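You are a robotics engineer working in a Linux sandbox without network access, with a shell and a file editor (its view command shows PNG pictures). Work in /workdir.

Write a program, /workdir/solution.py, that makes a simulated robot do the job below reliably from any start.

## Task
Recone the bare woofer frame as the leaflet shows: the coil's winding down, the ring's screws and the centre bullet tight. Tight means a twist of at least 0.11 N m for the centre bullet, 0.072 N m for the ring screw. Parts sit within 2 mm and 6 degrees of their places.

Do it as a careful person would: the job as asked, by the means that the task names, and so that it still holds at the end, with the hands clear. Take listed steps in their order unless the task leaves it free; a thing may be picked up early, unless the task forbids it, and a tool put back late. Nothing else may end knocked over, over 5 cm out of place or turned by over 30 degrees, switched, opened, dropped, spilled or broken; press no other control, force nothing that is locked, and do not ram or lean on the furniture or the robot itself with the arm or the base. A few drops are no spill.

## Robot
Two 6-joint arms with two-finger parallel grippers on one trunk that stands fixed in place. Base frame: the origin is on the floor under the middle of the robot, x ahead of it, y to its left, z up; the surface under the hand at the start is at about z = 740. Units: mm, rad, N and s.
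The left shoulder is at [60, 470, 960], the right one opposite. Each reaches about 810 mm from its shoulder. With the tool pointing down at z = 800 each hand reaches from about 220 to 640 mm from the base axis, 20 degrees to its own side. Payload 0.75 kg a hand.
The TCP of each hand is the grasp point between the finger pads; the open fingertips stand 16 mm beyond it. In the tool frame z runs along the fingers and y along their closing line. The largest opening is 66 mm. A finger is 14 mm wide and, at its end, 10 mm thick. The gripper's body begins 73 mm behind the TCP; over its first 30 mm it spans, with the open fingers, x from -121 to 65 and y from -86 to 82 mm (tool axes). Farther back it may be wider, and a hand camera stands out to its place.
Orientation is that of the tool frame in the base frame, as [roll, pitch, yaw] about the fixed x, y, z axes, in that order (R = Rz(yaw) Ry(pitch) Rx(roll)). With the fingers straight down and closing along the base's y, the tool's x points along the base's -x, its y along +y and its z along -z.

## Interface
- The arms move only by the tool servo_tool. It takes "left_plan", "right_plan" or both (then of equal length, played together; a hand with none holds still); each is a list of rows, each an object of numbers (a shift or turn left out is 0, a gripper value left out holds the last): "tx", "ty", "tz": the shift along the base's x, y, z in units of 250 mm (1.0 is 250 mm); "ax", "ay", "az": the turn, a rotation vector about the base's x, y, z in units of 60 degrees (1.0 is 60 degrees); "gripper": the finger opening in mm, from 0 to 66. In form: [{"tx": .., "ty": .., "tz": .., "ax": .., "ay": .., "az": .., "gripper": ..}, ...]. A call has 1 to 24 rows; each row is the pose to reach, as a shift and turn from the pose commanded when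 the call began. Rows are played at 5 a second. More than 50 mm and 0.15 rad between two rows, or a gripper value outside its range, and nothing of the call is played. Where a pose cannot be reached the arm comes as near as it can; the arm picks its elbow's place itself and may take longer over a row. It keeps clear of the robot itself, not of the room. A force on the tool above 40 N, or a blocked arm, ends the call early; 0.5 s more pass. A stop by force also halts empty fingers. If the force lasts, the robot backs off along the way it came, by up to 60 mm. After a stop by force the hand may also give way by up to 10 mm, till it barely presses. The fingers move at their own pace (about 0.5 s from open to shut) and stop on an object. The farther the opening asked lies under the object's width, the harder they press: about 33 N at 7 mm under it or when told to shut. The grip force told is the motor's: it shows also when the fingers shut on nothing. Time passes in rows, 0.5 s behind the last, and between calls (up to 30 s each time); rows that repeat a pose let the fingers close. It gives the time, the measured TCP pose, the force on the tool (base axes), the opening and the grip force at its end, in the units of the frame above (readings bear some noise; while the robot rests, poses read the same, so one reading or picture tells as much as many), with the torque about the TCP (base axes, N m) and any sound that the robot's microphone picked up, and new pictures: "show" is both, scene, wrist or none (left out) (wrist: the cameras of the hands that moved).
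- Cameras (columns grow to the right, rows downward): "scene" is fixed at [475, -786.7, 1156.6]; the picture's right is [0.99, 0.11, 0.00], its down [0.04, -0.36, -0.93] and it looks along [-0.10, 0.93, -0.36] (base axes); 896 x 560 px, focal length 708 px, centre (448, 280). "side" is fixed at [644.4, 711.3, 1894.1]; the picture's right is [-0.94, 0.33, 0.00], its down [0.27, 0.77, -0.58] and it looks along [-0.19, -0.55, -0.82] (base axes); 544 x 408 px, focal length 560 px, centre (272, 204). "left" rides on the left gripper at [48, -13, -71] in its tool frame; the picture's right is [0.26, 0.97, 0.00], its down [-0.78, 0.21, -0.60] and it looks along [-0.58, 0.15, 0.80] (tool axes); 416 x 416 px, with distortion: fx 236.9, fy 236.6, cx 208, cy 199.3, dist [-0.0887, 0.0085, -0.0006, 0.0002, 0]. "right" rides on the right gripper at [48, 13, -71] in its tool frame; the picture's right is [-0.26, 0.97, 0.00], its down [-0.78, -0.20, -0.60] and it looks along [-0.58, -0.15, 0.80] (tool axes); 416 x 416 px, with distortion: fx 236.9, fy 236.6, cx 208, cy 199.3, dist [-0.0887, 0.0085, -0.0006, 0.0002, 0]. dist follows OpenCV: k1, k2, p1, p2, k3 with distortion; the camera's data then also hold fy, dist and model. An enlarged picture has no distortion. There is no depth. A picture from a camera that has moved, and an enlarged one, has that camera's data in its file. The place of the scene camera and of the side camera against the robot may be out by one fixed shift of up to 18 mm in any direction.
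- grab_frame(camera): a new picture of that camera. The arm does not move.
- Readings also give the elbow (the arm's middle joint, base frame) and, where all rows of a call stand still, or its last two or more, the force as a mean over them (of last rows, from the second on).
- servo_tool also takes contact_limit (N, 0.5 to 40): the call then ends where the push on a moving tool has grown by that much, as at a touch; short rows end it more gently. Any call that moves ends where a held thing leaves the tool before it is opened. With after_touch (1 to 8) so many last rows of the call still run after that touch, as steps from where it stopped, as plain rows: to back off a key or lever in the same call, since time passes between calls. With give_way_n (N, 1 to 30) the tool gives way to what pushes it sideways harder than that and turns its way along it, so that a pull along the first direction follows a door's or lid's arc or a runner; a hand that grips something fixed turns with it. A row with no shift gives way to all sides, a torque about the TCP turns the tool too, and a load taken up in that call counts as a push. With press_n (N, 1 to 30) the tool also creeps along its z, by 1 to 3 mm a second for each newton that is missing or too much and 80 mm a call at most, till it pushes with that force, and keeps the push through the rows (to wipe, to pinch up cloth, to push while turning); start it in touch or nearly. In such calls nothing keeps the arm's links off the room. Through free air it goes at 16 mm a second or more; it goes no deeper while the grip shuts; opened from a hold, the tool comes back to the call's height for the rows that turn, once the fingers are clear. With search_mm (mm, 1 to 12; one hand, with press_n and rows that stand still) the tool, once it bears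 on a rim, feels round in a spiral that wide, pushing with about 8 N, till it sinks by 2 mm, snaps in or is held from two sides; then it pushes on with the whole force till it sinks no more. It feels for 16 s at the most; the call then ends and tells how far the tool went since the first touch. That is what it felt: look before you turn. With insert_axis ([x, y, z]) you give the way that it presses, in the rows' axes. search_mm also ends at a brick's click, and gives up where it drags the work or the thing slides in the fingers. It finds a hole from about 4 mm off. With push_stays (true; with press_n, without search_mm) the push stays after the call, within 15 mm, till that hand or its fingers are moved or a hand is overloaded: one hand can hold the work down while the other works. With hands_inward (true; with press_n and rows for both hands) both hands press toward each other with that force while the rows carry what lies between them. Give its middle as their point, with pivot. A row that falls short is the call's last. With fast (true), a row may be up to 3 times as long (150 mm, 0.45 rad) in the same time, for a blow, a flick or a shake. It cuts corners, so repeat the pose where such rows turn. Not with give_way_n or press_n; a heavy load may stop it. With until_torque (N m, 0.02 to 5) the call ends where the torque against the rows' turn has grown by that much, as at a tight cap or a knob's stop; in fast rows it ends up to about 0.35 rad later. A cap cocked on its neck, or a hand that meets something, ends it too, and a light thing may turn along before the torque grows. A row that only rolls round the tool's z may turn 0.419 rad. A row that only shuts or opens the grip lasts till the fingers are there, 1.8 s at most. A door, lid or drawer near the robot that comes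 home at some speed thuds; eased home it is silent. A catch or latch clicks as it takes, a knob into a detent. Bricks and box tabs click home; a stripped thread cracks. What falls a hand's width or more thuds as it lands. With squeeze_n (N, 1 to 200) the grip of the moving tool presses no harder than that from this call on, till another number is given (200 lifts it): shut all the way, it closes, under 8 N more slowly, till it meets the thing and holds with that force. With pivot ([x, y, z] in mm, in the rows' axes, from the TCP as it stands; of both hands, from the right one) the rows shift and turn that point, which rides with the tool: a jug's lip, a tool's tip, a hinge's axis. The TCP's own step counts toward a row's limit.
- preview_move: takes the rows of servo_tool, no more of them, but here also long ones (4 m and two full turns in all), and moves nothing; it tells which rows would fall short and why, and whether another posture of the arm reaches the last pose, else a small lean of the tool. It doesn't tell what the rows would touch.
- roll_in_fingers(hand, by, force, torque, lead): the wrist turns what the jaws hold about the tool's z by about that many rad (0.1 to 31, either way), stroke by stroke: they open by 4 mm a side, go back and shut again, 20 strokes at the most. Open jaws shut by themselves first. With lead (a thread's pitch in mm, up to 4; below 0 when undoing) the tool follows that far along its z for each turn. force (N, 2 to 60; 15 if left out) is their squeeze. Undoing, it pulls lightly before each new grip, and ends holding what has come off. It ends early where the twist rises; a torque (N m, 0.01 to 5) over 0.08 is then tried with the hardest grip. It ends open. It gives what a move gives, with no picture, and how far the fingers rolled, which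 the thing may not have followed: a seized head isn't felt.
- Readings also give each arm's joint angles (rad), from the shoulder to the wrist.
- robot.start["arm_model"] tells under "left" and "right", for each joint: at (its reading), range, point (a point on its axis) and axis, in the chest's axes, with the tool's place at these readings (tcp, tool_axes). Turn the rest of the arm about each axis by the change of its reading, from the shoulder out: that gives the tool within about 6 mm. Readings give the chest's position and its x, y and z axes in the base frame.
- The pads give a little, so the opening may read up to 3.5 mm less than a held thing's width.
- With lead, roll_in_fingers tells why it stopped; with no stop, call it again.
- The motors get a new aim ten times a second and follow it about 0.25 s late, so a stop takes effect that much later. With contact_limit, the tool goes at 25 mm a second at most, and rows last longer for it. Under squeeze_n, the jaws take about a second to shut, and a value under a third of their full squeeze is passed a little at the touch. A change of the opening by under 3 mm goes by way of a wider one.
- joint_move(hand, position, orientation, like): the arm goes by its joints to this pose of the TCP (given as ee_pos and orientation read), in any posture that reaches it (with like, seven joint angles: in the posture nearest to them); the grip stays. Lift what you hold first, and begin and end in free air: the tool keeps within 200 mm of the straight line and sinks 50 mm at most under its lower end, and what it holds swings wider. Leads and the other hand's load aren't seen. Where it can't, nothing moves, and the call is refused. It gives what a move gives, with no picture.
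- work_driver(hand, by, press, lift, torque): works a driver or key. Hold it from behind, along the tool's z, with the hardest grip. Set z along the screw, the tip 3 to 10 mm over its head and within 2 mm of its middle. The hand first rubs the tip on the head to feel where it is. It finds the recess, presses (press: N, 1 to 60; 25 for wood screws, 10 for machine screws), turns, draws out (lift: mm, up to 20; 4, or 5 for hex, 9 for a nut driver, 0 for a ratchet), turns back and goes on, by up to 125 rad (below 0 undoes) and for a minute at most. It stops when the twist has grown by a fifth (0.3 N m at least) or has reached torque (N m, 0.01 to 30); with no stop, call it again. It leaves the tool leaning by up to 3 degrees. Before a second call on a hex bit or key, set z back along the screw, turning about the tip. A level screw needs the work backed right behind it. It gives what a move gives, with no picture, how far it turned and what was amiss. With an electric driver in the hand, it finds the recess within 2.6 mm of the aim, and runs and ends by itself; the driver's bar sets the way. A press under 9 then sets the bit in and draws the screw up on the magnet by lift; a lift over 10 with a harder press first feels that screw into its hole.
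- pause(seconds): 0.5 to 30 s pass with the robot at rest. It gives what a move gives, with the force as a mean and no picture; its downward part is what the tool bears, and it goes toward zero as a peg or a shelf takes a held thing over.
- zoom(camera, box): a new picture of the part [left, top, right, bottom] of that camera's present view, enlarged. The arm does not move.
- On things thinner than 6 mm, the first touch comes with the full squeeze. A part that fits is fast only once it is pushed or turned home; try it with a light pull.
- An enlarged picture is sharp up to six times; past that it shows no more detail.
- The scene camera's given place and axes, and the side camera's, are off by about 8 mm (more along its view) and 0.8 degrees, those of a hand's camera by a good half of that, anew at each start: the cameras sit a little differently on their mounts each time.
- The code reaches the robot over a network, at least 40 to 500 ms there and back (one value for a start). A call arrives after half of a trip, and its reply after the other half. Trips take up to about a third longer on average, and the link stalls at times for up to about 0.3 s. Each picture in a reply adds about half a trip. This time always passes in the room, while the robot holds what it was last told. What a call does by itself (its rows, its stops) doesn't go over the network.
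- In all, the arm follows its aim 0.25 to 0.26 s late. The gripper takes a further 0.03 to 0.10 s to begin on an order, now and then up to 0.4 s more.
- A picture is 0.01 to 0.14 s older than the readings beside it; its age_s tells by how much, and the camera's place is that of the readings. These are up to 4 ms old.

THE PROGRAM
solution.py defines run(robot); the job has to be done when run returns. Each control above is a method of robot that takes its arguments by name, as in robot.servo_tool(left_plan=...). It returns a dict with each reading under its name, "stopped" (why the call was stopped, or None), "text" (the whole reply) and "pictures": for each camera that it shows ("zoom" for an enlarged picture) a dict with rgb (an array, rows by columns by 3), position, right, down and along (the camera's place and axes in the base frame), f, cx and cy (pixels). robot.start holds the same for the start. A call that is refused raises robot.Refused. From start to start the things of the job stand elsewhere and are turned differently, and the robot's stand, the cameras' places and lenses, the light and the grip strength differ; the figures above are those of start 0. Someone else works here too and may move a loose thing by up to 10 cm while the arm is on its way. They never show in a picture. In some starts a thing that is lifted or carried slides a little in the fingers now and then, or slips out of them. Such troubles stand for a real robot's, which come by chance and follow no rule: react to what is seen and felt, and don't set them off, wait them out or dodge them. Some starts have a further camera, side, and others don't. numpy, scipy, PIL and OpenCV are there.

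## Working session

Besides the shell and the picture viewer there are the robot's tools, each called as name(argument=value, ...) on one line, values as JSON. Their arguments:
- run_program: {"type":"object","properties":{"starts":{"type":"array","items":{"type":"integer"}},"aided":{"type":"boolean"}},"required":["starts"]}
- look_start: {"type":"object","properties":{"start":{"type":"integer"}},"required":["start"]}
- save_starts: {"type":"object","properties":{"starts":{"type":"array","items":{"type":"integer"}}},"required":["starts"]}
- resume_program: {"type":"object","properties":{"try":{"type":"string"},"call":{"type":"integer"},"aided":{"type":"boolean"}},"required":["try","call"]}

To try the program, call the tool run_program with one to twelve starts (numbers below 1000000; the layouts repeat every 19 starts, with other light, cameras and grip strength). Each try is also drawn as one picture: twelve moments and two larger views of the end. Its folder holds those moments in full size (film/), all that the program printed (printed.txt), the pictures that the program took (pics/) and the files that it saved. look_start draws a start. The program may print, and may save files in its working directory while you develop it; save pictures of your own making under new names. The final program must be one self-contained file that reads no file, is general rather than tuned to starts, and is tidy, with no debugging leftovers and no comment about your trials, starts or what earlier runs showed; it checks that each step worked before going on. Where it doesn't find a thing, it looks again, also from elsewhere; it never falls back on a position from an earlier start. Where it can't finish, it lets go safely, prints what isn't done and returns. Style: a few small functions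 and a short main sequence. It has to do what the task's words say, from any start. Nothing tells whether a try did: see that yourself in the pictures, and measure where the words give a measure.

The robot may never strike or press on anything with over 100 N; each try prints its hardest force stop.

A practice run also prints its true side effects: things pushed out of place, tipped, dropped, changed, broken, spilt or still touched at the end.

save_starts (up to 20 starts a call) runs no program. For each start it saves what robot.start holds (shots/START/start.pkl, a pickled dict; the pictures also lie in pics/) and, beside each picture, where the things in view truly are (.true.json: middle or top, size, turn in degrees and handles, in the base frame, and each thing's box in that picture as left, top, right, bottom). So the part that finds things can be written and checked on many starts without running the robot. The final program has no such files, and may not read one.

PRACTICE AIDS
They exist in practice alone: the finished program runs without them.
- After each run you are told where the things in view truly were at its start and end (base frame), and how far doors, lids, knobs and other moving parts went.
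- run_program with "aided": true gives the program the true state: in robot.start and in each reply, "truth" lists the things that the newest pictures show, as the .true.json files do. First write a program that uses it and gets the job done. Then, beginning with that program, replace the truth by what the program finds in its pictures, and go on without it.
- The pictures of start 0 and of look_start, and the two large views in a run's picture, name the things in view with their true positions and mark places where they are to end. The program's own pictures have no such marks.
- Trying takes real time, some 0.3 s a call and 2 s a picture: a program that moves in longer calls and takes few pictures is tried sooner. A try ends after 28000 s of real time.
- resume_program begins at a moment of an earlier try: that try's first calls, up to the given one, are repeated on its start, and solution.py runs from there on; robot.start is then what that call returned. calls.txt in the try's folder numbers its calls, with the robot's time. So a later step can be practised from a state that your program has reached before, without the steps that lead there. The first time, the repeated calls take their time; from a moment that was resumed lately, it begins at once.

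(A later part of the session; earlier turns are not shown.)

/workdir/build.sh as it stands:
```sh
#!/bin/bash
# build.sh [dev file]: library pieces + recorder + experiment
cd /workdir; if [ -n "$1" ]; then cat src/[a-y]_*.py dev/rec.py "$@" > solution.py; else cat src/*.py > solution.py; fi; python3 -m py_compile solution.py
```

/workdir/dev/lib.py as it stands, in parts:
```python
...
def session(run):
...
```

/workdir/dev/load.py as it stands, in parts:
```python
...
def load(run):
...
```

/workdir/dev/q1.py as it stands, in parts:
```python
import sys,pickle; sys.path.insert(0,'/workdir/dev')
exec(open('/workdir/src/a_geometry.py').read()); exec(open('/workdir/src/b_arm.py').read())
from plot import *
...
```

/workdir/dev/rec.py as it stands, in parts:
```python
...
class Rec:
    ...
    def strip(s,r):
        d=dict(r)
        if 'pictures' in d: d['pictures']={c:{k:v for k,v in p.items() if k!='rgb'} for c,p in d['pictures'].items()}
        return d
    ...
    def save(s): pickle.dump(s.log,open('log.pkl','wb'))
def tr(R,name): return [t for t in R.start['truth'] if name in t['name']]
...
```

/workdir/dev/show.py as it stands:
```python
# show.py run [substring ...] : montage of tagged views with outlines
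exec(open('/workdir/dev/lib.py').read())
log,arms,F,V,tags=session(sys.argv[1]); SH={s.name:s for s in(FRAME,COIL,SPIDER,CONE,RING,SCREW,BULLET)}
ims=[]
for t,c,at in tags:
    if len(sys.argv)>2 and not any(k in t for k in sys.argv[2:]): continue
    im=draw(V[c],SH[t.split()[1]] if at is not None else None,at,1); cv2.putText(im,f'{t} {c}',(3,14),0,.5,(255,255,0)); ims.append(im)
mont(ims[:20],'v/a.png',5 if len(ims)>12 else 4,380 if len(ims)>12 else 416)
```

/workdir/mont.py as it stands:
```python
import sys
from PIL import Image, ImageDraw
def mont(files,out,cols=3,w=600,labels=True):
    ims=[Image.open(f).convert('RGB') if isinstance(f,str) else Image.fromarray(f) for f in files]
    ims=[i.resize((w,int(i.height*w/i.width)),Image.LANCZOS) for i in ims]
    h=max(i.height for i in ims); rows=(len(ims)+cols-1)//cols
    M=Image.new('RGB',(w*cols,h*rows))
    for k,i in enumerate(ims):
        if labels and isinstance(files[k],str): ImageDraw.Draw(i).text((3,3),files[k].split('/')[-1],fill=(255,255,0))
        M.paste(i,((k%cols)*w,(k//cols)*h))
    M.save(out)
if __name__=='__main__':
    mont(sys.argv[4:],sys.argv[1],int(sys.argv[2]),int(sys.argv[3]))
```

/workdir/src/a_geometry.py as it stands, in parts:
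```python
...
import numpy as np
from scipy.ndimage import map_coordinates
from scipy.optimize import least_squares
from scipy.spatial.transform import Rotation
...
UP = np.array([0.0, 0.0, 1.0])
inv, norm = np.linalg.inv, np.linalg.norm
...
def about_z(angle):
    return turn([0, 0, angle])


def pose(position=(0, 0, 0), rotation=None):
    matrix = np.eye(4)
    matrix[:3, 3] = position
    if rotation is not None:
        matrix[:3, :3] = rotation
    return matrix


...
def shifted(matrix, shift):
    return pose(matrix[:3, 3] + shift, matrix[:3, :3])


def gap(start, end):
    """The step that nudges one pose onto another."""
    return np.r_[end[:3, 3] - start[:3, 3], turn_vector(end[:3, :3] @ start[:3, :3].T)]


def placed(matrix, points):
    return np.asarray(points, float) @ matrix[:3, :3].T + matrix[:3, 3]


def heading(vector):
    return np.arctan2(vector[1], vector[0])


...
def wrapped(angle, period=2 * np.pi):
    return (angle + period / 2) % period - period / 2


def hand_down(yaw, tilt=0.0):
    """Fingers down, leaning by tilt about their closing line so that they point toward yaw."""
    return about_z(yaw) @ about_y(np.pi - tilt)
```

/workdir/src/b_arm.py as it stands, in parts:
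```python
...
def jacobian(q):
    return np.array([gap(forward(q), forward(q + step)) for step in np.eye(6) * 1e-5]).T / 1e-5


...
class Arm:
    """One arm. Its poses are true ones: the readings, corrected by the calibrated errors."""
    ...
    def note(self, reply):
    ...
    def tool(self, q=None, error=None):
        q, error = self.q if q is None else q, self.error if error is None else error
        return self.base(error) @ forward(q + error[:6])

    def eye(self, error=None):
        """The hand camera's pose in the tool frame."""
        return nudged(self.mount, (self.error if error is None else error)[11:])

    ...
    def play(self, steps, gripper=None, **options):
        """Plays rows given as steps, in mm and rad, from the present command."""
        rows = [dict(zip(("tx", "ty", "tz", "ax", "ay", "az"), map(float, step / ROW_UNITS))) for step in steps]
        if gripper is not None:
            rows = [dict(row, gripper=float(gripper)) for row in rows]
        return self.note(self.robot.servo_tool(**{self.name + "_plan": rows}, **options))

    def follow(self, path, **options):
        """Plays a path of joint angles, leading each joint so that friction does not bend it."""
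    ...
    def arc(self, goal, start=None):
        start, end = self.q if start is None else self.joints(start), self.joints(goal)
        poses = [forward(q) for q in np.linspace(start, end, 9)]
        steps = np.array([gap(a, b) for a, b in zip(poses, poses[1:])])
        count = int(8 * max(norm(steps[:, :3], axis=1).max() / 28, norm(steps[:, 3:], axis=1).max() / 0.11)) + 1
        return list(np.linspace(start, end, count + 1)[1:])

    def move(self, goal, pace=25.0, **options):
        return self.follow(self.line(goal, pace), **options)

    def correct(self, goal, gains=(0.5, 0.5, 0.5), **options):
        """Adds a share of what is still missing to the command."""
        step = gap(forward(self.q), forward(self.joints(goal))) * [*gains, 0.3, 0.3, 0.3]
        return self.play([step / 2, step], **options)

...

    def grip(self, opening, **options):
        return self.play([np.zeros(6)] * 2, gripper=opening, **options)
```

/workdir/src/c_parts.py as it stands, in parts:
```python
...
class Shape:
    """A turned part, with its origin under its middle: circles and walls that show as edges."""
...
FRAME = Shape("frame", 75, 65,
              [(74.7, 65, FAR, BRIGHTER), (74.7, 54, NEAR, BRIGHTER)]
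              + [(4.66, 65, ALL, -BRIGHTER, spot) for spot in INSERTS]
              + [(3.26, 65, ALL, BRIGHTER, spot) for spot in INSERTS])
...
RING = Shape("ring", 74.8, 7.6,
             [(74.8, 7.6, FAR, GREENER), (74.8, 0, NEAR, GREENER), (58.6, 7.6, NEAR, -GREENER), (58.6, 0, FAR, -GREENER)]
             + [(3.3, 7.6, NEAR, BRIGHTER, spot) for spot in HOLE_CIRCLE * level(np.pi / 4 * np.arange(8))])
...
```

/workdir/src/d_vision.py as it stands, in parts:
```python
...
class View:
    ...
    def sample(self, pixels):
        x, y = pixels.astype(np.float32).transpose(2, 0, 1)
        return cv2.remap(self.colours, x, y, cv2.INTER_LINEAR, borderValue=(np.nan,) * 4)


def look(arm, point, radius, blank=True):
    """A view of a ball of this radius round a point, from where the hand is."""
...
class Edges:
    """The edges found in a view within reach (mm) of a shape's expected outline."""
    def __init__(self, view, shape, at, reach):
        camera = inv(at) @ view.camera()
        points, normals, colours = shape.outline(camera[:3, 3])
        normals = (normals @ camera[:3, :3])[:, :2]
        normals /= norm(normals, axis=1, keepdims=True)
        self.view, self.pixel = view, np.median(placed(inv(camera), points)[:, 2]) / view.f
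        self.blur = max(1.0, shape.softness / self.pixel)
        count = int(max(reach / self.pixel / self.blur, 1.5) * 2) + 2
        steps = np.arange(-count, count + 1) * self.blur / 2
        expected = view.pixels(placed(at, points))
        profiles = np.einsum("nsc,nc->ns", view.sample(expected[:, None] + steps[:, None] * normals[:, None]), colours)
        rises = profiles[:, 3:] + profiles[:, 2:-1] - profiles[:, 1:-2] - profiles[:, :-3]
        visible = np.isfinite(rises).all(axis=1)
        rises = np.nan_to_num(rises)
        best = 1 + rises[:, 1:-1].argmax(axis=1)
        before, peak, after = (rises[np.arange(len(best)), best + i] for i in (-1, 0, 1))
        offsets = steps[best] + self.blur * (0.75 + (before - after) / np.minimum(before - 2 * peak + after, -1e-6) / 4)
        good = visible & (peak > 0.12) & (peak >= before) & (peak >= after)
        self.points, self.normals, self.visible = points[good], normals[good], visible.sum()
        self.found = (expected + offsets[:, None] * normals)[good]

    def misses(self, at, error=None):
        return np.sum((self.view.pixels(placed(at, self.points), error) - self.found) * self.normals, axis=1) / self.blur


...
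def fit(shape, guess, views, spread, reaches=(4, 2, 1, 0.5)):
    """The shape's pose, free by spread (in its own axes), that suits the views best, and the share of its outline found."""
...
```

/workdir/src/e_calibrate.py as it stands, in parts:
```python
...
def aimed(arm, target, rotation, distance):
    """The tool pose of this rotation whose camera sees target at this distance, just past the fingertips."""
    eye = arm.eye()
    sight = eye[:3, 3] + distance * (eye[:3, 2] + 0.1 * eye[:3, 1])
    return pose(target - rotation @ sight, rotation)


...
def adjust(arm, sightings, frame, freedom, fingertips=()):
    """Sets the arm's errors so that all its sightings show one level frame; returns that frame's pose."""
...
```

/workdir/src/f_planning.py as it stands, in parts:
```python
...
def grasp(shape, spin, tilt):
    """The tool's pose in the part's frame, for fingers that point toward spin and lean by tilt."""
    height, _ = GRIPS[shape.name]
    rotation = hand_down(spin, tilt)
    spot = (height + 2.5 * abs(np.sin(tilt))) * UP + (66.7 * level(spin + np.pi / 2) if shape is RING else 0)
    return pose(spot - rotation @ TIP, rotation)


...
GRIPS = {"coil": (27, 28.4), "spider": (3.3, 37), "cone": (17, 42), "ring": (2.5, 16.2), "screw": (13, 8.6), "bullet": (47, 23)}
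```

```bash
cd /workdir; cat dev/e8.py; cat dev/e6.py
```

```text
OUT=[]
def say(*a): OUT.append(' '.join(str(x) for x in a))
def snap(a,p,r,tag,**k):
    v=look(a,p,r,**k); TAGS.append((tag,len(a.robot.log)-1,None)); return v
TAGS=[]
def goto(a,T,z=930):
    up=lambda T:shifted(T,[0,0,max(0,z-T[2,3])])
    a.move(up(a.tool())); a.follow(a.arc(up(T))); a.move(T)
def force(a): return np.array(a.reply[a.name+'_wrist_force'])
def pick(a,w,shape,at,spin,tilt,spread=(3,3,.5,0,0,0)):
    g=grasp(shape,spin,tilt); width=GRIPS[shape.name][1]; a.grip(min(66,width+16))
    goto(a,at@g@pose([0,0,-55])); mid=lambda:placed(at,[0,0,shape.height/2]); rad=np.hypot(shape.radius,shape.height/2)+5
    v=snap(a,mid(),rad,'pre '+shape.name); at0=at; at,q=fit(shape,at,[v],spread); say(shape.name,'seen',gap(at0,at)[:3],round(q,2)); TAGS[-1]=TAGS[-1][:2]+(at,)
    a.move(shifted(at@g,[0,0,14]),pace=15); n=len(a.robot.log); say('glide',a.glide(at@g)[:3],len(a.robot.log)-n)
    v=snap(a,mid(),rad,'open '+shape.name); TAGS[-1]=TAGS[-1][:2]+(at,)
    a.grip(0,squeeze_n=20); a.grip(0); held=inv(a.tool())@at; say('opening',a.opening,a.reply[a.name+'_finger_force'],'tool miss',gap(a.tool(),at@g)[:3])
    a.move(shifted(a.tool(),[0,0,60]),pace=15)
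    return inhand(a,shape,held)
def inhand(a,shape,held):
    at=a.tool()@held; rad=np.hypot(shape.radius,shape.height/2)+5
    v=snap(a,placed(at,[0,0,shape.height/2]),rad,'held '+shape.name)
    B=np.kron(np.eye(2),held[:3,:3]); B=np.diag([2,.5,1,.01,.06,.02 if shape is RING else 0])@B
    at2,q=fit(shape,at,[v],B); h2=inv(v.tool())@at2; TAGS[-1]=TAGS[-1][:2]+(at2,)
    say('in hand',gap(held,h2)[:3],np.degrees(gap(held,h2)[3:]),round(q,2),a.opening); return h2
def put(a,w,shape,held,goal,entry,off=(0,0),release=True):
    rise=entry-goal[2,3]
    goto(a,shifted(goal,[0,0,rise+14])@inv(held)); held=inhand(a,shape,held)
    T=shifted(goal,[*off,0])@inv(held); n=len(a.robot.log); say('glide',a.glide(shifted(T,[0,0,rise+2]),.4)[:3],len(a.robot.log)-n,force(a))
    f0=force(a)[2]
    for i in range(14):
        m=gap(a.tool(),T); a.correct(shifted(T,[0,0,-m[2]-4]),(.3,.3,1)); say('   ',gap(T,a.tool())[:3],force(a),a.reply['stopped'] or '')
        if force(a)[2]>f0+7: break
    inhand(a,shape,held); snap(w,placed(goal,[0,0,15]),80,'put '+shape.name)
    if release:
        a.move(shifted(a.tool(),[0,0,.01])); a.grip(GRIPS[shape.name][1]+10); a.move(shifted(a.tool(),[0,0,50]),pace=15)
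        v=snap(a,placed(goal,[0,0,shape.height/2]),shape.radius+15,'after '+shape.name); at,q=fit(shape,goal,[v],[2,2,3,.03,.03,.02]); say('after',gap(goal,at)[:3],np.degrees(gap(goal,at)[3:]),round(q,2)); TAGS[-1]=TAGS[-1][:2]+(at,)
def spun(goal,held,yaw):
    T=goal@inv(held); return goal@pose(rotation=about_z(yaw-heading(-T[:3,0])))
def run(robot):
    R=Rec(robot)
    try:
        (L,Rr),F=aided_setup(R)
        Rr.follow(Rr.arc(aimed(Rr,F[:3,3]+[0,0,50],hand_down(1.7,.3),380)))
        for shape,n,z,entry in ((COIL,'coil',15,26),(SPIDER,'spider',34,55),(CONE,'cone',42,55)):
            c=np.array(tr(R,n)[0]['centre']); at=pose(c-[0,0,shape.height/2])
            held=pick(L,Rr,shape,at,heading(c-L.shoulder),0,(3,3,1,.03*(shape is CONE),.03*(shape is CONE),0))
            put(L,Rr,shape,held,spun(shifted(F,[0,0,z]),held,heading(F[:3,3]-L.shoulder)),740+entry)
    finally:
        R.save(); pickle.dump(TAGS,open('tags.pkl','wb')); open('out.txt','w').write('\n'.join(OUT))
def corr(a,goal,sink,v):
    miss=gap(a.tool(),goal)*[.5,.5,1,.3,.3,.3]; miss[2]=-sink
    if v==3: miss[:2]*=1.5
    J=jacobian(a.q); W=np.array([1,1,.5,15,15,15.]); travel=np.zeros(6)
    if v==0: W[3:]=300
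    free=[0,1,2,3,4,5] if v==0 else [0,1,3,4,5]
    if v==2: W[3:]=100
    def solve(free):
        t=np.zeros(6); t[free]=np.linalg.lstsq(J[:,free]*W[:,None],miss*W,rcond=None)[0]; return t
    t=solve(free)
    if t[1]<0: W[3:]=15; W[2]=.3; t=solve([j for j in free if j!=1])
    st=J@t; a.play([st/2,st])
def run(robot):
    R=Rec(robot); rng=np.random.default_rng(1); out=[]
    try:
        arms=[Arm(R,'left'),Arm(R,'right')]
        for a in arms: a.move(pose([250,a.side*400,1030],hand_down(-a.side*.3)))
        for a in arms:
            for k in range(6):
                p=np.array([rng.uniform(300,400),a.side*rng.uniform(10,300),rng.uniform(860,880)])
                if k==5: p=a.shoulder+575*level(-a.side*.9)-[0,0,100]
                az=heading(p-a.shoulder); T=pose(p,hand_down(az+rng.uniform(-1,1)*(k==1),.3*(k==2)))
                for v in range(4):
                    a.move(shifted(T,[rng.uniform(-40,10),rng.uniform(-40,40),70])); E=[]
                    hs=[14,10,7,5,3.5,2,1,0,0,-2,-4,-8]
                    a.move(shifted(T,[0,0,hs[0]]))
                    for i,h in enumerate(hs):
                        G=shifted(T,[0,0,h])
                        if i: corr(a,G,max(0,-gap(a.tool(),G)[2]),v)
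                        e=gap(G,a.tool()); E.append(np.r_[about_z(-az)@e[:3],np.degrees(norm(e[3:]))])
                    out.append((a.name,k,v,np.array(E)))
            a.move(pose([250,a.side*400,1030],hand_down(-a.side*.3)))
    finally:
        R.save(); pickle.dump(out,open('out.pkl','wb'))
```

View /workdir/start0/pics/000_scene.png

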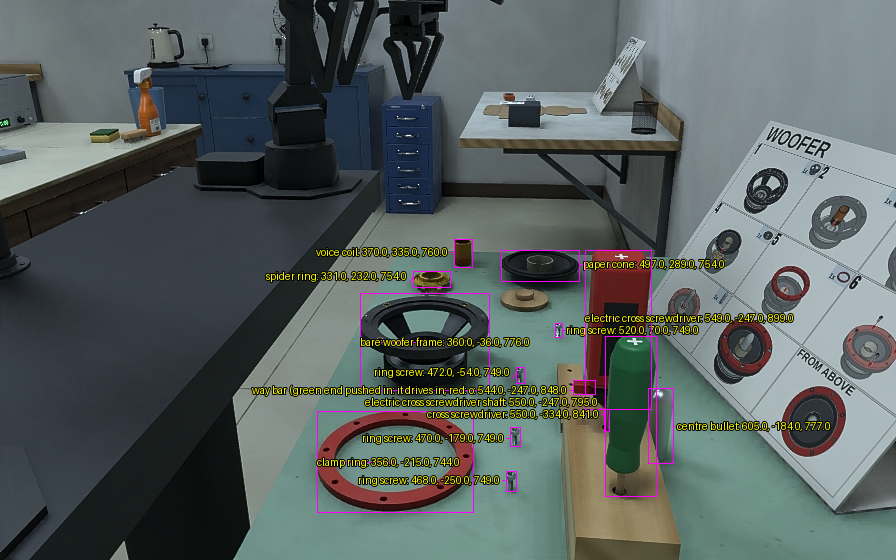

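View /workdir/start0/pics/000_side.png

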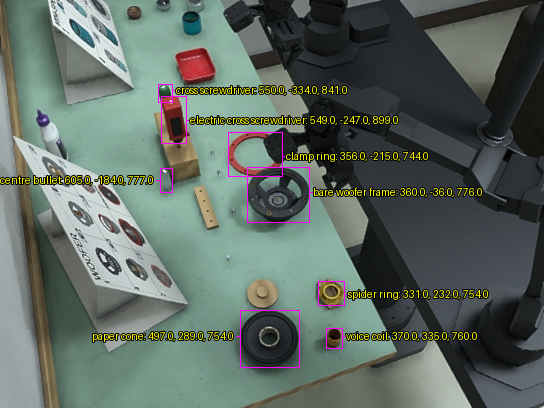

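```bash
cd /workdir; ls shots/1 shots/1/pics; python3 -c "
import json
t=json.load(open('shots/1/pics/000_scene.true.json'))
print(json.dumps(t)[:4000])
"; cat dev/load.py; cat dev/q6.py; cat dev/e7.py
```

```text
shots/1:
pics
start.pkl

shots/1/pics:
000_left.json
000_left.png
000_left.true.json
000_right.json
000_right.png
000_right.true.json
000_scene.json
000_scene.png
000_scene.true.json
000_side.json
000_side.png
000_side.true.json
{"time_s": 0.0, "things": [{"name": "bare woofer frame", "centre": [359.0, 81.0, 776.0], "size": [149.0, 149.0, 72.0], "yaw": -102.0, "tilt": 0, "foot_top_z": [740.0, 812.0], "box": [510, 315, 648, 403]}, {"name": "voice coil", "centre": [403.0, 203.0, 760.0], "size": [29.0, 29.0, 40.0], "yaw": -100.0, "tilt": 0, "foot_top_z": [740.0, 780.0], "box": [475, 373, 504, 420]}, {"name": "spider ring", "centre": [338.0, 323.0, 754.0], "size": [58.0, 58.0, 8.0], "yaw": -87.0, "tilt": 0, "foot_top_z": [750.0, 758.0], "box": [451, 447, 520, 481]}, {"name": "paper cone", "centre": [495.0, 355.0, 754.0], "size": [123.0, 123.0, 28.0], "yaw": -139.0, "tilt": 0, "foot_top_z": [740.0, 768.0], "box": [251, 399, 387, 457]}, {"name": "clamp ring", "centre": [392.0, -195.0, 744.0], "size": [150.0, 150.0, 8.0], "yaw": 4.0, "tilt": 0, "foot_top_z": [740.0, 748.0], "box": [582, 309, 686, 342]}, {"name": "centre bullet", "centre": [504.0, -91.0, 777.0], "size": [23.0, 23.0, 74.0], "yaw": -97.0, "tilt": 0, "foot_top_z": [740.0, 814.0], "box": [521, 281, 538, 335]}, {"name": "ring screw", "centre": [574.0, 85.0, 749.0], "size": [9.0, 9.0, 18.0], "yaw": -17.0, "tilt": 0, "foot_top_z": [740.0, 758.0], "box": [413, 342, 421, 357]}, {"name": "ring screw", "centre": [382.0, -83.0, 749.0], "size": [9.0, 9.0, 18.0], "yaw": 5.0, "tilt": 0, "foot_top_z": [740.0, 758.0],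 "box": [607, 334, 614, 348]}, {"name": "ring screw", "centre": [560.0, 216.0, 749.0], "size": [9.0, 9.0, 18.0], "yaw": -150.0, "tilt": 0, "foot_top_z": [740.0, 758.0], "box": [356, 373, 364, 390]}, {"name": "ring screw", "centre": [494.0, 101.0, 749.0], "size": [9.0, 9.0, 18.0], "yaw": 118.0, "tilt": 0, "foot_top_z": [740.0, 758.0], "box": [461, 356, 468, 372]}, {"name": "electric cross screwdriver", "centre": [549.0, -148.0, 899.0], "size": [42.0, 42.0, 134.0], "yaw": -90.0, "tilt": 0, "foot_top_z": [832.0, 966.0], "box": [503, 166, 541, 260]}, {"name": "way bar (green end pushed in: it drives in; red: o", "centre": [544.0, -148.0, 848.0], "moves": "slides", "axis": [-1.0, 0.0, -0.01], "now": 5.0, "shut_open": [-5.0, 5.0], "box": [507, 243, 541, 253]}, {"name": "cross screwdriver", "centre": [550.0, -234.0, 841.0], "size": [32.0, 28.0, 190.0], "yaw": -90.0, "tilt": 1, "foot_top_z": [746.0, 936.0], "box": [537, 183, 557, 265]}, {"name": "electric cross screwdriver shaft", "centre": [550.0, -148.0, 795.0], "moves": "turns", "axis": [-0.01, 0.0, 1.0], "pivot": [550.0, -148.0, 746.0], "now": -0.0, "shut_open": [0.0, 360.0], "box": [517, 260, 522, 274]}, {"name": "leaflet", "centre": [746.0, 225.0, 873.0], "size": [420.0, 193.0, 265.0], "yaw": -84.0, "tilt": 0, "foot_top_z": [740.0, 1005.0], "box": [26, 139, 390, 441]}]}
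import pickle,glob,json,numpy as np,cv2
from PIL import Image
def load(run):
    log=pickle.load(open(f'{run}/log.pkl','rb'))
    fs=sorted([f for f in glob.glob(f'{run}/pics/*.png') if not f.split('/')[-1].startswith('000_')],key=lambda f:int(f.split('/')[-1].split('_')[0]))
    out=[];last=dict(log[0][2]);i=0
    for k,(n,a,r) in enumerate(log[1:]):
        last.update({x:y for x,y in r.items() if x!='pictures'})
        for c,p in (r.get('pictures') or {}).items():
            p=dict(p); p['file']=fs[i]; i+=1; p['rgb']=np.array(Image.open(p['file']).convert('RGB')); p['cam']=a.get('camera',c); p['read']=dict(last); p['call']=k+1
            out.append(p)
    return log,out
exec(open('/workdir/dev/lib.py').read())
log,arms,F,V,tags=session('runs/011_start10')
G=lambda n:[V[c] for t,c,_ in tags if t==n]
def refine(name,at,views,circles,walls=(),spread=(2,2,0,0,0,0),reach=(1.5,.7,.4),fixz=()):
    circles=[list(c) for c in circles]; walls=[list(w) for w in walls]; spread=np.array(spread,float)
    for rc in reach:
        at,q=fit(Shape('',1,1,circles,walls),at,views,spread,reaches=(rc,))
        for k,c in enumerate(circles):
            E=[Edges(v,Shape('',1,1,[c]),at,rc) for v in views if len(Shape('',1,1,[c]).outline((inv(at)@v.camera())[:3,3])[0])]
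            def m(x):
                A=at@pose([0,0,c[1]+x[1]])@np.diag([1+x[0]/c[0]]*2+[1,1])@pose([0,0,-c[1]])
                return np.concatenate([x*[.3,1e3 if k in fixz else .3]]+[tamed(e.misses(A),.7) for e in E])
            x=least_squares(m,np.zeros(2)).x; c[0]+=x[0]; c[1]+=x[1]; 
            if rc==reach[-1]: print('  ',name,k,np.round(c[:2],2),sum(len(e.points) for e in E),'/',sum(e.visible for e in E))
    S=Shape('',1,1,circles,walls); print(name,at[:3,3],at[:3,2],round(q,2)); return S,at
if __name__=='__main__':
    ims=[]
    c=lambda n,k=0:np.array(truth(log,n)[k]['centre'])
    def rz(views,at,r,z,step=.1):
        R=np.arange(*r,step); Z=np.arange(*z,step)[::-1]; out=[]
        for v in views[:3]:
            g=np.sqrt(sum(cv2.Sobel(np.nan_to_num(v.colours),-1,a,b)**2 for a,b in((0,1),(1,0))).sum(2)); acc=0
            for a in np.arange(0,6.28,.1):
                u=v.pixels(placed(at,R[None,:,None]*level(np.array(a))+Z[:,None,None]*UP)).astype(np.float32); acc=acc+np.minimum(cv2.remap(g,u[...,0],u[...,1],1),1.5)/63
            out.append(acc)
        im=np.stack((out*3)[:3],-1); im=np.clip(im/np.percentile(im,99.9)*255,0,255).astype(np.uint8).copy()
        for x in range(int(np.ceil(r[0]/5)*5),r[1],5): cv2.putText(im,str(x),(int((x-r[0])/step),12),0,.4,(255,255,0)); cv2.line(im,(int((x-r[0])/step),14),(int((x-r[0])/step),22),(255,255,0))
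        for x in range(int(np.ceil(z[0]/5)*5),z[1],5): cv2.putText(im,'-'+str(x),(0,int((z[1]-x)/step)+4),0,.4,(255,255,0))
        return im
    co=G('core'); ims.append(rz([co[0],co[2],co[4]],F,(0,45),(10,55)))
    ims.append(rz(G('frame')[::2],F,(35,80),(35,80)))
    ims.append(rz(G('spider'),pose([*c('spider')[:2],750]),(0,45),(-15,30)))
    t=truth(log,'cone')[0]; print(t)
    mont(ims,'v/a.png',3,600)
def run(robot):
    R=Rec(robot); tags=[]
    try:
        (L,Rr),F=aided_setup(R)
        def tour(a,c,rad,tag,dist=150,var=((0,-.45),(0,0),(0,.45),(.9,.2),(-.9,.2))):
            c=np.array(c,float); az=heading(c-a.shoulder); first=True
            for dy,tilt in var:
                d=dist
                while True:
                    T=aimed(a,c,hand_down(az+dy,tilt),d)
                    if T[2,3]>850: break
                    d+=10
                if not a.reaches(T,5) or T[0,3]<235: continue
                if first: a.follow(a.arc(shifted(T,[0,0,1000-T[2,3]]))); first=False
                a.move(T); look(a,c,rad); tags.append((tag,len(R.log)-1,c))
                if tag=='frame': look(a,c-[0,0,25],35); tags.append(('core',len(R.log)-1,c))
            a.move(shifted(a.tool(),[-20,0,990-a.tool()[2,3]]))
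        for n,r in (('coil',28),('spider',36),('cone',72),('bullet',45)): tour(L,tr(R,n)[0]['centre'],r,n)
        for s in tr(R,'ring screw'):
            if s['centre'][1]>0: tour(L,s['centre'],15,'screw',140)
        tour(L,F[:3,3]+[0,0,60],85,'frame',170)
        L.follow(L.arc(parkpose(L)))
        tour(Rr,F[:3,3]+[0,0,60],85,'frame',170)
        tour(Rr,tr(R,'clamp')[0]['centre'],85,'ring',170,((0,-.45),(0,0),(.5,0)))
        # fingers of the right hand seen by the left camera
        for yaw in (1.57,0.0,.8):
            T=pose([380,-60,950],hand_down(yaw)); Rr.follow(Rr.arc(shifted(T,[0,0,40]))); Rr.move(T); Rr.grip(30)
            if yaw>1: L.follow(L.arc(aimed(L,T[:3,3],hand_down(-1.2,.75),300)))
            for r,dz in ((40,15),(170,90)): look(L,T[:3,3]+[0,0,dz],r); tags.append(('hand',len(R.log)-1,Rr.tool()))
    finally:
        R.save(); pickle.dump(tags,open('tags.pkl','wb'))
```

```bash
cd /workdir; tail -5 runs/012_start1/calls.txt; ls runs/012_start1; cat runs/012_start1/out.txt | head -80; python3 - <<'E'
import pickle
log=pickle.load(open('runs/012_start1/log.pkl','rb'))
print(len(log)); r=log[-2][2]; print(log[-2][0],r.keys()); print(r['text'])
print(log[0][2].keys())
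E
```

```text
177 297.9 s zoom
178 299.3 s servo_tool
179 300.7 s servo_tool
180 302.5 s servo_tool
181 302.7 s zoom
cal.pkl
calls.txt
film
film.png
log.pkl
out.txt
pics
printed.txt
solution.py
tags.pkl
coil seen [-0.22 -1.41  1.71] 0.74
glide [ 0.16 -0.19 -0.29] 3
opening 28.1 18.1 tool miss [ 0.96 -0.2   0.8 ]
in hand [-0.51 -0.65  0.09] [-0.03 -0.93  0.01] 0.77 28.1
in hand [-0.06  0.   -0.37] [-0.14 -0.53  0.08] 0.56 28.1
glide [-0.34 -0.13  2.  ] 7 [-12.7  15.3   2.2]
    [0.54 0.22 9.62] [-6.8  8.3  4.6] 
    [ 0.65 -0.19  5.33] [-7.6  9.3  4.2] 
    [ 0.94 -0.81  3.02] [0.  0.4 6.3] 
    [ 1.23 -1.13 -0.09] [ 0.1 -1.3  8.3] 
    [ 1.33 -1.53 -0.59] [ 3.4 -3.5 14.6] 
in hand [-1.79  0.68  2.77] [-0.26  0.43  0.16] 0.49 28.0
after [ 2.5  -3.47 -0.22] [-2.03 -2.69  0.  ] 0.59
spider seen [ 1.71 -0.53  1.06] 0.69
glide [-0.   -0.2   0.22] 6
opening 35.9 17.9 tool miss [-1.01 -0.79  0.33]
in hand [-0.17  1.06 -0.21] [0.06 1.06 0.07] 0.74 35.8
in hand [ 0.24 -0.09 -0.32] [0.4  0.26 0.06] 0.83 35.8
glide [-0.35  0.01 -0.21] 14 [-9.2 11.6 -1. ]
    [ 0.64 -0.52 23.2 ] [-0.2  1.1  2.8] 
    [ 1.63 -1.63 22.78] [-0.6  2.4  6. ] 
    [ 1.72 -2.25 19.38] [-0.3  1.3  5.3] 
    [ 1.92 -2.06 16.37] [ 2.9 -3.7  6.3] 
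in hand [ 0.1  -0.02 -0.1 ] [0.09 0.34 0.11] 0.83 35.8
after [ 0.59 -2.25  3.2 ] [0.68 1.33 0.03] 0.71
cone seen [ 2.47 -1.99  1.57] 0.97
glide [0.25 0.43 0.28] 13
opening 39.9 18.0 tool miss [-0.15  0.03  0.07]
in hand [-0.44 -0.05 -0.01] [-0.06 -0.12  0.09] 0.97 39.9
in hand [ 0.04 -0.01  0.  ] [0.03 0.19 0.11] 0.91 39.9
glide [-0.01 -0.19 -0.17] 10 [-9.8 13.3 -1. ]
    [ 0.68 -1.22 15.45] [-8.1  8.1  3.4] 
    [ 1.76 -2.84 13.73] [-0.6 -1.6  5.5] 
    [ 2.58 -1.66 10.43] [ 2.3 -2.9  5.6] 
    [ 1.39 -0.27  4.85] [-1.5  2.8  3.6] 
    [ 1.58 -1.19  2.64] [ 3.2 -3.3  5.9] 
    [ 1.77 -1.5   1.54] [-3.9  5.7  9. ] 
in hand [ 0.57 -0.26 -1.06] [0.19 0.45 0.12] 0.69 39.6
after [ 0.89 -2.17  3.4 ] [-0.02  0.03 -0.  ] 0.81182
servo_tool dict_keys(['stopped', 'text', 'clock', 'left_ee_pos', 'left_orientation', 'left_wrist_force', 'left_moment', 'left_gripper_width', 'left_finger_force', 'left_joint angles', 'left_elbow', 'right_ee_pos', 'right_orientation', 'right_wrist_force', 'right_moment', 'right_gripper_width', 'right_finger_force', 'right_joint angles', 'right_elbow', "left joints allow a turn about the tool's z of", 'chest position', 'chest axes', 'truth', 'pictures'])
clock: 302.5
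left_ee_pos: [360.5, 77.1, 858.9]
left_orientation: [-3.138, 0.011, 2.239]
left_wrist_force: [-0.3, 1.6, -10.3]
left_moment: [-0.32, -0.32, -0.06]
left_gripper_width: 51.7
left_finger_force: 0.1
left_joint angles: [0.916, 0.592, 0.0, 1.382, 0.003, 1.161, 0.012]
left_elbow: [192.5, 299.9, 1176.1]
right_ee_pos: [335.0, -167.4, 921.5]
right_orientation: [-3.101, 0.295, -1.36]
right_wrist_force: [0.0, -0.8, 0.0]
right_moment: [0.01, 0.0, 0.01]
right_gripper_width: 66.0
right_finger_force: 0.0
right_joint angles: [0.719, 0.15, 0.0, 1.89, 0.295, 0.941, -1.213]
right_elbow: [138.0, -404.1, 1249.7]
left joints allow a turn about the tool's z of: [2.967, -2.967]
chest position: [-0.1, -0.1, 959.9]
chest axes: [[1.0, 0.0, 0.0], [0.0, 1.0, 0.0], [0.0, 0.0, 1.0]]
dict_keys(['stopped', 'text', 'clock', 'left_ee_pos', 'left_orientation', 'left_wrist_force', 'left_moment', 'left_gripper_width', 'left_finger_force', 'left_joint angles', 'left_elbow', 'right_ee_pos', 'right_orientation', 'right_wrist_force', 'right_moment', 'right_gripper_width', 'right_finger_force', 'right_joint angles', 'right_elbow', 'chest position', 'chest axes', 'truth', 'pictures', 'arm_model'])
```

```bash
cd /workdir; python3 - <<'E'
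import re
s=open('src/b_arm.py').read()
a=s.index('    def correct(self'); b=s.index('    def grip(self')
s=s[:a]+'''    def correct(self, goal, sink, gain=0.5, **options):
        """One step toward a pose, going down by sink. The elbow stays and the shoulder never turns back, for their friction."""
        miss = gap(self.tool(), goal) * [gain, gain, 0, 0.3, 0.3, 0.3] - np.r_[sink * UP, 0, 0, 0]
        for joints, height in (([0, 1, 3, 4, 5], 0.5), ([0, 3, 4, 5], 0.3)):
            weights, travel = np.array([1, 1, height, 15, 15, 15]), np.zeros(6)
            effect = jacobian(self.q + self.error[:6])[:, joints]
            travel[joints] = np.linalg.lstsq(effect * weights[:, None], miss * weights, rcond=None)[0]
            if travel[1] >= 0:
                break
        step = jacobian(self.q) @ travel
        return self.play([step / 2, step], **options)

    def glide(self, goal, tolerance=0.5, tries=14):
        """Homes in on a pose from above."""
        for _ in range(tries):
            miss = gap(self.tool(), goal)
            if norm(miss[:2]) < tolerance and miss[2] > -0.6:
                break
            self.correct(goal, max(0, -0.5 * miss[2]))
        return gap(self.tool(), goal)

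'''+s[b:]
open('src/b_arm.py','w').write(s)
s=open('src/d_vision.py').read()
s=s.replace('''        profiles = np.einsum("nsc,nc->ns", view.sample(expected[:, None] + steps[:, None] * normals[:, None]), colours)
''','''        shades = np.exp(view.sample(expected[:, None] + steps[:, None] * normals[:, None]))
        profiles = np.einsum("nsc,nc->ns", shades / shades.mean(axis=1, keepdims=True), colours)
''')
open('src/d_vision.py','w').write(s)
s=open('src/a_geometry.py').read().replace("from scipy.ndimage import map_coordinates\n","")
open('src/a_geometry.py','w').write(s)
E
cat > dev/q11.py <<'E'
exec(open('/workdir/dev/lib.py').read())
# redo the calibration offline with the present edges; refine the frame's radii
for run in ('runs/011_start10','runs/012_start1'):
  log,arms,F,V,tags=session(run)
  first=min(c for t,c,_ in tags)
  for n,a in arms.items():
    vs=[v for c,v in V.items() if c<first and v.arm is a]
    S=[];tips=[]
    for v in vs:
        at,q=fit(FRAME,F,[v],[3,3,6,.02,.02,.03],reaches=(2,1,.5))
        if q>.6: S.append((v,at))
        else: tips.append(v)
    e0=a.error.copy()
    E=[Edges(v,FRAME,at,.5) for v,at in S]; adjust(a,E,F,0)
    print(run,n,len(S),'cam',a.error[11:14],'was',e0[11:14],'base',a.error[6:9],e0[6:9])
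    for name,idx in (('far',[0]),('near',[1]),('ins',[2,3,4,5]),('hole',[6,7,8,9])):
        sh=Shape('',1,1,[FRAME.circles[i] for i in idx]); E=[Edges(v,sh,F,.6) for v,_ in S]
        print('   ',name,np.array([-np.median(e.misses(F))*e.blur*e.pixel for e in E]))
E
python3 dev/q11.py
```

```text
runs/011_start10 left 12 cam [-5.3   6.09 -0.55] was [-5.09  6.02 -0.87] base [-4.23 -5.72  2.56] [-4.06 -5.47  2.42]
    far [-0.08 -0.13  0.02  0.13 -0.04  0.01  0.07 -0.01 -0.02  0.01  0.1   0.05]
    near [ 0.04  0.12 -0.15 -0.04 -0.    0.04  0.03 -0.    0.04 -0.02 -0.1   0.09]
    ins [ 0.25 -0.04  0.01  0.02  0.05 -0.02  0.07  0.02  0.01  0.04 -0.01  0.05]
    hole [-0.23  0.14  0.15  0.17  0.04  0.18  0.08  0.05  0.09  0.1   0.09  0.07]
runs/011_start10 right 12 cam [ 4.33  0.39 -2.93] was [ 4.52  0.39 -3.07] base [ 5.39 -0.83 -0.61] [ 5.25 -0.79 -0.69]
    far [-0.14 -0.11  0.08  0.03  0.06  0.09  0.06  0.11  0.01  0.11 -0.04 -0.01]
numpy/_core/fromnumeric.py:3860: RuntimeWarning: Mean of empty slice.
  return _methods._mean(a, axis=axis, dtype=dtype,
numpy/_core/_methods.py:144: RuntimeWarning: invalid value encountered in scalar divide
  ret = ret.dtype.type(ret / rcount)
Traceback (most recent call last):
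  File "/workdir/dev/q11.py", line 17, in <module>
    sh=Shape('',1,1,[FRAME.circles[i] for i in idx]); E=[Edges(v,sh,F,.6) for v,_ in S]
                                                         ~~~~~^^^^^^^^^^^
  File "/workdir/src/d_vision.py", line 68, in __init__
    count = int(max(reach / self.pixel / self.blur, 1.5) * 2) + 2
            ~~~^^^^^^^^^^^^^^^^^^^^^^^^^^^^^^^^^^^^^^^^^^^^^^
ValueError: cannot convert float NaN to integer
```

```bash
cd /workdir; cat >> dev/rec.py <<'E'
OUT=[];TAGS=[]
def say(*a): OUT.append(' '.join(str(x) for x in a))
def force(a): return np.array(a.reply[a.name+'_wrist_force'])
def snap(a,p,r,tag,**k):
    v=look(a,p,r,**k); TAGS.append((tag,len(a.robot.log)-1,None)); return v
def mark(at): TAGS[-1]=TAGS[-1][:2]+(at,)
def resumed(robot,run):
    now=dict(robot.start); first=pickle.load(open(f'/workdir/runs/{run}/log.pkl','rb'))[0][2]
    R=Rec(robot); R.start=dict(first); R.start['pictures']={c:dict(p,rgb=np.zeros((416,416,3),np.uint8)) for c,p in first['pictures'].items()}
    R.log=[('start',{},first),('now',{},R.strip({k:v for k,v in now.items() if k!='pictures'}))]
    arms=[Arm(R,'left'),Arm(R,'right')]; err,F=pickle.load(open(f'/workdir/runs/{run}/cal.pkl','rb'))
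    for a,e in zip(arms,err): a.error=e
    r=R.pause(seconds=.5)
    for a in arms: a.note(r)
    pickle.dump((err,F),open('cal.pkl','wb'))
    return R,arms,F
def finish(R):
    R.save(); pickle.dump(TAGS,open('tags.pkl','wb')); open('out.txt','w').write('\n'.join(OUT)+'\n')
E
cat > dev/h1.py <<'E'
def goto(a,T,z=930):
    up=lambda T:shifted(T,[0,0,max(0,z-T[2,3])])
    a.move(up(a.tool())); a.follow(a.arc(up(T))); a.move(T)
def see(a,shape,at,spread,tag,reaches=(4,2,1,.5),extra=5):
    v=snap(a,placed(at,[0,0,shape.height/2]),np.hypot(shape.radius,shape.height/2)+extra,tag+' '+shape.name); at2,q=fit(shape,at,[v],spread,reaches); mark(at2)
    g=gap(at,at2); say(tag,shape.name,g[:3],np.degrees(g[3:]),round(q,2)); return at2
def pick(a,shape,at,spin,tilt,spread=(3,3,.5,0,0,0),squeeze=20):
    g=grasp(shape,spin,tilt); width=GRIPS[shape.name][1]; a.grip(min(66,width+16))
    goto(a,at@g@pose([0,0,-55])); at=see(a,shape,at,spread,'pre')
    a.move(shifted(at@g,[0,0,16]),pace=15); at=see(a,shape,at,np.array(spread)/3,'near'); n=len(a.robot.log); say('glide',a.glide(at@g)[:3],len(a.robot.log)-n)
    see(a,shape,at,np.array(spread)/3,'open')
    a.grip(0,squeeze_n=squeeze); a.grip(0); held=inv(a.tool())@at; say('opening',a.opening,a.reply[a.name+'_finger_force'],'tool miss',gap(a.tool(),at@g)[:3])
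    a.move(shifted(a.tool(),[0,0,60]),pace=15)
    return inhand(a,shape,held)
def inhand(a,shape,held):
    B=np.kron(np.eye(2),held[:3,:3]); B=np.diag([2,.5,1,.03 if shape is RING else .01,.06,.02 if shape is RING else 0])@B
    return inv(a.tool())@see(a,shape,a.tool()@held,B,'held')
def lower(a,T,n=14,sink=3,f=7):
    f0=force(a)[2]
    for i in range(n):
        a.correct(T,sink,.3); g=gap(T,a.tool()); say('   ',g[:3],np.degrees(g[3:]),force(a),a.reply['stopped'] or '')
        if force(a)[2]>f0+f and force(a)[2]>9: break
E
cat > dev/e9.py <<'E'
def run(robot):
    R,(L,Rr),F=resumed(robot,'012_start1')
    try:
        L.move(shifted(L.tool(),[0,0,80])); L.follow(L.arc(aimed(L,F[:3,3]+[0,0,60],hand_down(-1.6,.3),380)))
        F=see(L,FRAME,F,[3,3,0,0,0,.05],'frame',extra=15)
        t=tr(R,'clamp')[0]; at=pose(t['centre'][:2]+[740],about_z(np.radians(t['yaw'])))
        az=heading(at[:3,3]-Rr.shoulder); spin=az-np.radians(t['yaw'])-1.0
        held=pick(Rr,RING,at,spin,0,(3,3,.5,0,0,.03))
        snap(L,(Rr.tool()@held)[:3,3],100,'watch ring')
        want=heading(F[:3,3]-Rr.shoulder)-1.0
        opts=[F@pose([0,0,65],about_z(k*np.pi/4)) for k in range(8)]
        goal=min(opts,key=lambda G:abs(wrapped(heading(-(G@inv(held))[:3,0])-want)))
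        goto(Rr,shifted(goal,[0,0,7+16])@inv(held)); held=inhand(Rr,RING,held)
        see(L,RING,Rr.tool()@held,[2,2,2,.03,.03,.02],'watch')
        T=goal@inv(held); say('glide',Rr.glide(shifted(T,[0,0,9]),.4),force(Rr))
        see(L,RING,Rr.tool()@held,[2,2,2,.03,.03,.02],'watch'); held=inhand(Rr,RING,held)
        lower(Rr,T)
        see(L,RING,Rr.tool()@held,[2,2,2,.03,.03,.02],'watch'); inhand(Rr,RING,held)
        Rr.grip(28); Rr.move(shifted(Rr.tool(),[0,0,60]),pace=15)
        see(Rr,RING,goal,[2,2,3,.03,.03,.02],'after'); see(L,RING,goal,[2,2,3,.03,.03,.02],'after')
    finally: finish(R)
E
./build.sh dev/h1.py dev/e9.py
```

```text
(no output)
```

resume_program(try="012_start1", call=181, aided=true)

```text
start 1: the program ran to its end; ended at 378 s after 62 calls; force stops 1, the hardest at 40 N; side effects: none; picture: runs/014_start1/film.png
truly, at the start (base frame, mm): bare woofer frame middle [359.0, 81.0, 776.0], turned -102.0 degrees; voice coil middle [403.0, 203.0, 760.0], turned -100.0 degrees; spider ring middle [338.0, 323.0, 754.0], turned -87.0 degrees; paper cone middle [495.0, 355.0, 754.0], turned -139.0 degrees; clamp ring middle [392.0, -195.0, 744.0], turned 4.0 degrees; centre bullet middle [504.0, -91.0, 777.0], turned -97.0 degrees; ring screw middle [574.0, 85.0, 749.0], turned -17.0 degrees; ring screw middle [382.0, -83.0, 749.0], turned 5.0 degrees; ring screw middle [560.0, 216.0, 749.0], turned -150.0 degrees; ring screw middle [494.0, 101.0, 749.0], turned 118.0 degrees; electric cross screwdriver middle [549.0, -148.0, 899.0], turned -90.0 degrees; way bar (green end pushed in: it drives in; red: o middle [544.0, -148.0, 848.0], slid to 5.0 (shut -5.0, open 5.0); cross screwdriver middle [550.0, -234.0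, 841.0], turned -90.0 degrees; electric cross screwdriver shaft middle [550.0, -148.0, 795.0], turned to -0.0 degrees (shut 0.0, open 360.0); leaflet middle [746.0, 225.0, 873.0], turned -84.0 degrees
truly, at the end (base frame, mm): bare woofer frame middle [361.0, 79.0, 776.0], turned -101.0 degrees; voice coil middle [361.0, 79.0, 772.0], turned -110.0 degrees; spider ring middle [360.0, 80.0, 778.0], turned -111.0 degrees; paper cone middle [361.0, 79.0, 796.0], turned -176.0 degrees; clamp ring middle [313.0, 142.0, 790.0], turned -54.0 degrees; centre bullet middle [504.0, -91.0, 777.0], turned -97.0 degrees; ring screw middle [574.0, 85.0, 749.0], turned -17.0 degrees; ring screw middle [560.0, 216.0, 749.0], turned -150.0 degrees; ring screw middle [494.0, 101.0, 749.0], turned 118.0 degrees; way bar (green end pushed in: it drives in; red: o middle [546.0, -149.0, 849.0], slid to 5.0 (shut -5.0, open 5.0); electric cross screwdriver shaft middle [550.0, -148.0, 795.0], turned to -0.0 degrees (shut 0.0, open 360.0); electric cross screwdriver middle [552.0, -149.0, 899.0], turned -84.0 degrees; leaflet middle [746.0, 225.0, 873.0], turned -84.0 degrees; cross screwdriver middle [550.0, -234.0, 841.0], turned -90.0 degrees
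truly, parts that move: way bar (green end pushed in: it drives in; red: o slides from -5 (shut) to 5 (open) mm: 5 at the start, 5 to 5 on the way, 5 at the end; electric cross screwdriver shaft turns from 0 (shut) to 360 (open) degrees: -0 at the start, -0.5 to 0.1 on the way, -0 at the end
```

```bash
cd /workdir; cat runs/014_start1/out.txt; cat runs/014_start1/printed.txt; ls runs/014_start1/pics | tail -20;  python3 dev/show.py runs/014_start1
```

```text
frame frame [ 1.1  -0.86  0.  ] [0.   0.   0.14] 0.82
pre ring [-5.87 -1.22  0.3 ] [ 0.    0.   -0.19] 0.92
near ring [ 0.04  0.22 -0.07] [ 0.    0.   -0.12] 0.92
glide [ 0.32 -0.11  0.91] 9
open ring [ 0.17 -0.06 -0.14] [0.   0.   0.03] 0.78
opening 15.2 16.0 tool miss [0.44 0.18 1.19]
held ring [ 1.15 -1.04 -0.31] [-0.01  0.37  1.42] 0.65
held ring [ 0.17  0.12 -0.24] [0.16 0.01 0.14] 0.66
watch ring [-0.03 -0.52 -1.03] [0.34 0.03 0.02] 0.82
glide [ 0.23  0.67  6.76 -0.35  0.17  0.  ] [ 7.7 18.3  3.4]
watch ring [ 2.27 -0.01 -0.34] [ 2.32 -2.56 -1.54] 0.04
held ring [-1.32  0.57 -0.37] [-0.7  -1.56 -0.91] 0.06
    [-0.94  1.11  7.45] [20.19 -9.37  0.31] [ -7.7 -17.    2.1] 
    [-1.22  0.48  2.27] [20.05 -9.29  0.25] [ 7.7 16.6  6. ] 
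    [-1.18  0.55  2.13] [20.32 -9.47  0.29] [ 7.6 19.2  7.2] 
    [-1.07  0.84  2.12] [20.42 -9.52  0.2 ] [ 5.6 14.7  7.7] 
    [-0.06  1.34  1.71] [20.43 -9.67  0.06] [-0.8 -1.4  5.9] 
    [-0.01  1.72  1.37] [20.71 -9.82 -0.12] [ 8.2 20.1  8.9] 
    [-0.12  1.52  1.47] [20.72 -9.8  -0.01] [3.7 9.7 9.3] 
    [-0.05  1.86  1.5 ] [20.47 -9.68 -0.04] [-4.3 -6.1  9.5] 
    [0.09 1.92 0.97] [20.71 -9.82 -0.12] [ 7.5 17.8 13.3] 
watch ring [ 0.68 -0.59 -0.58] [0.39 0.14 0.56] 0.04
held ring [-0.83  0.23 -0.59] [-0.37 -3.03 -1.71] 0.04
after ring [-1.86  1.29 -3.22] [0.38 0.2  0.09] 0.1
after ring [-0.85  0.93 -0.53] [1.38 1.33 1.38] 0.05
241_zoom.json
241_zoom.png
242_zoom.json
242_zoom.png
246_zoom.json
246_zoom.png
247_zoom.json
247_zoom.png
263_zoom.json
263_zoom.png
264_zoom.json
264_zoom.png
275_zoom.json
275_zoom.png
276_zoom.json
276_zoom.png
279_zoom.json
279_zoom.png
280_zoom.json
280_zoom.png
```

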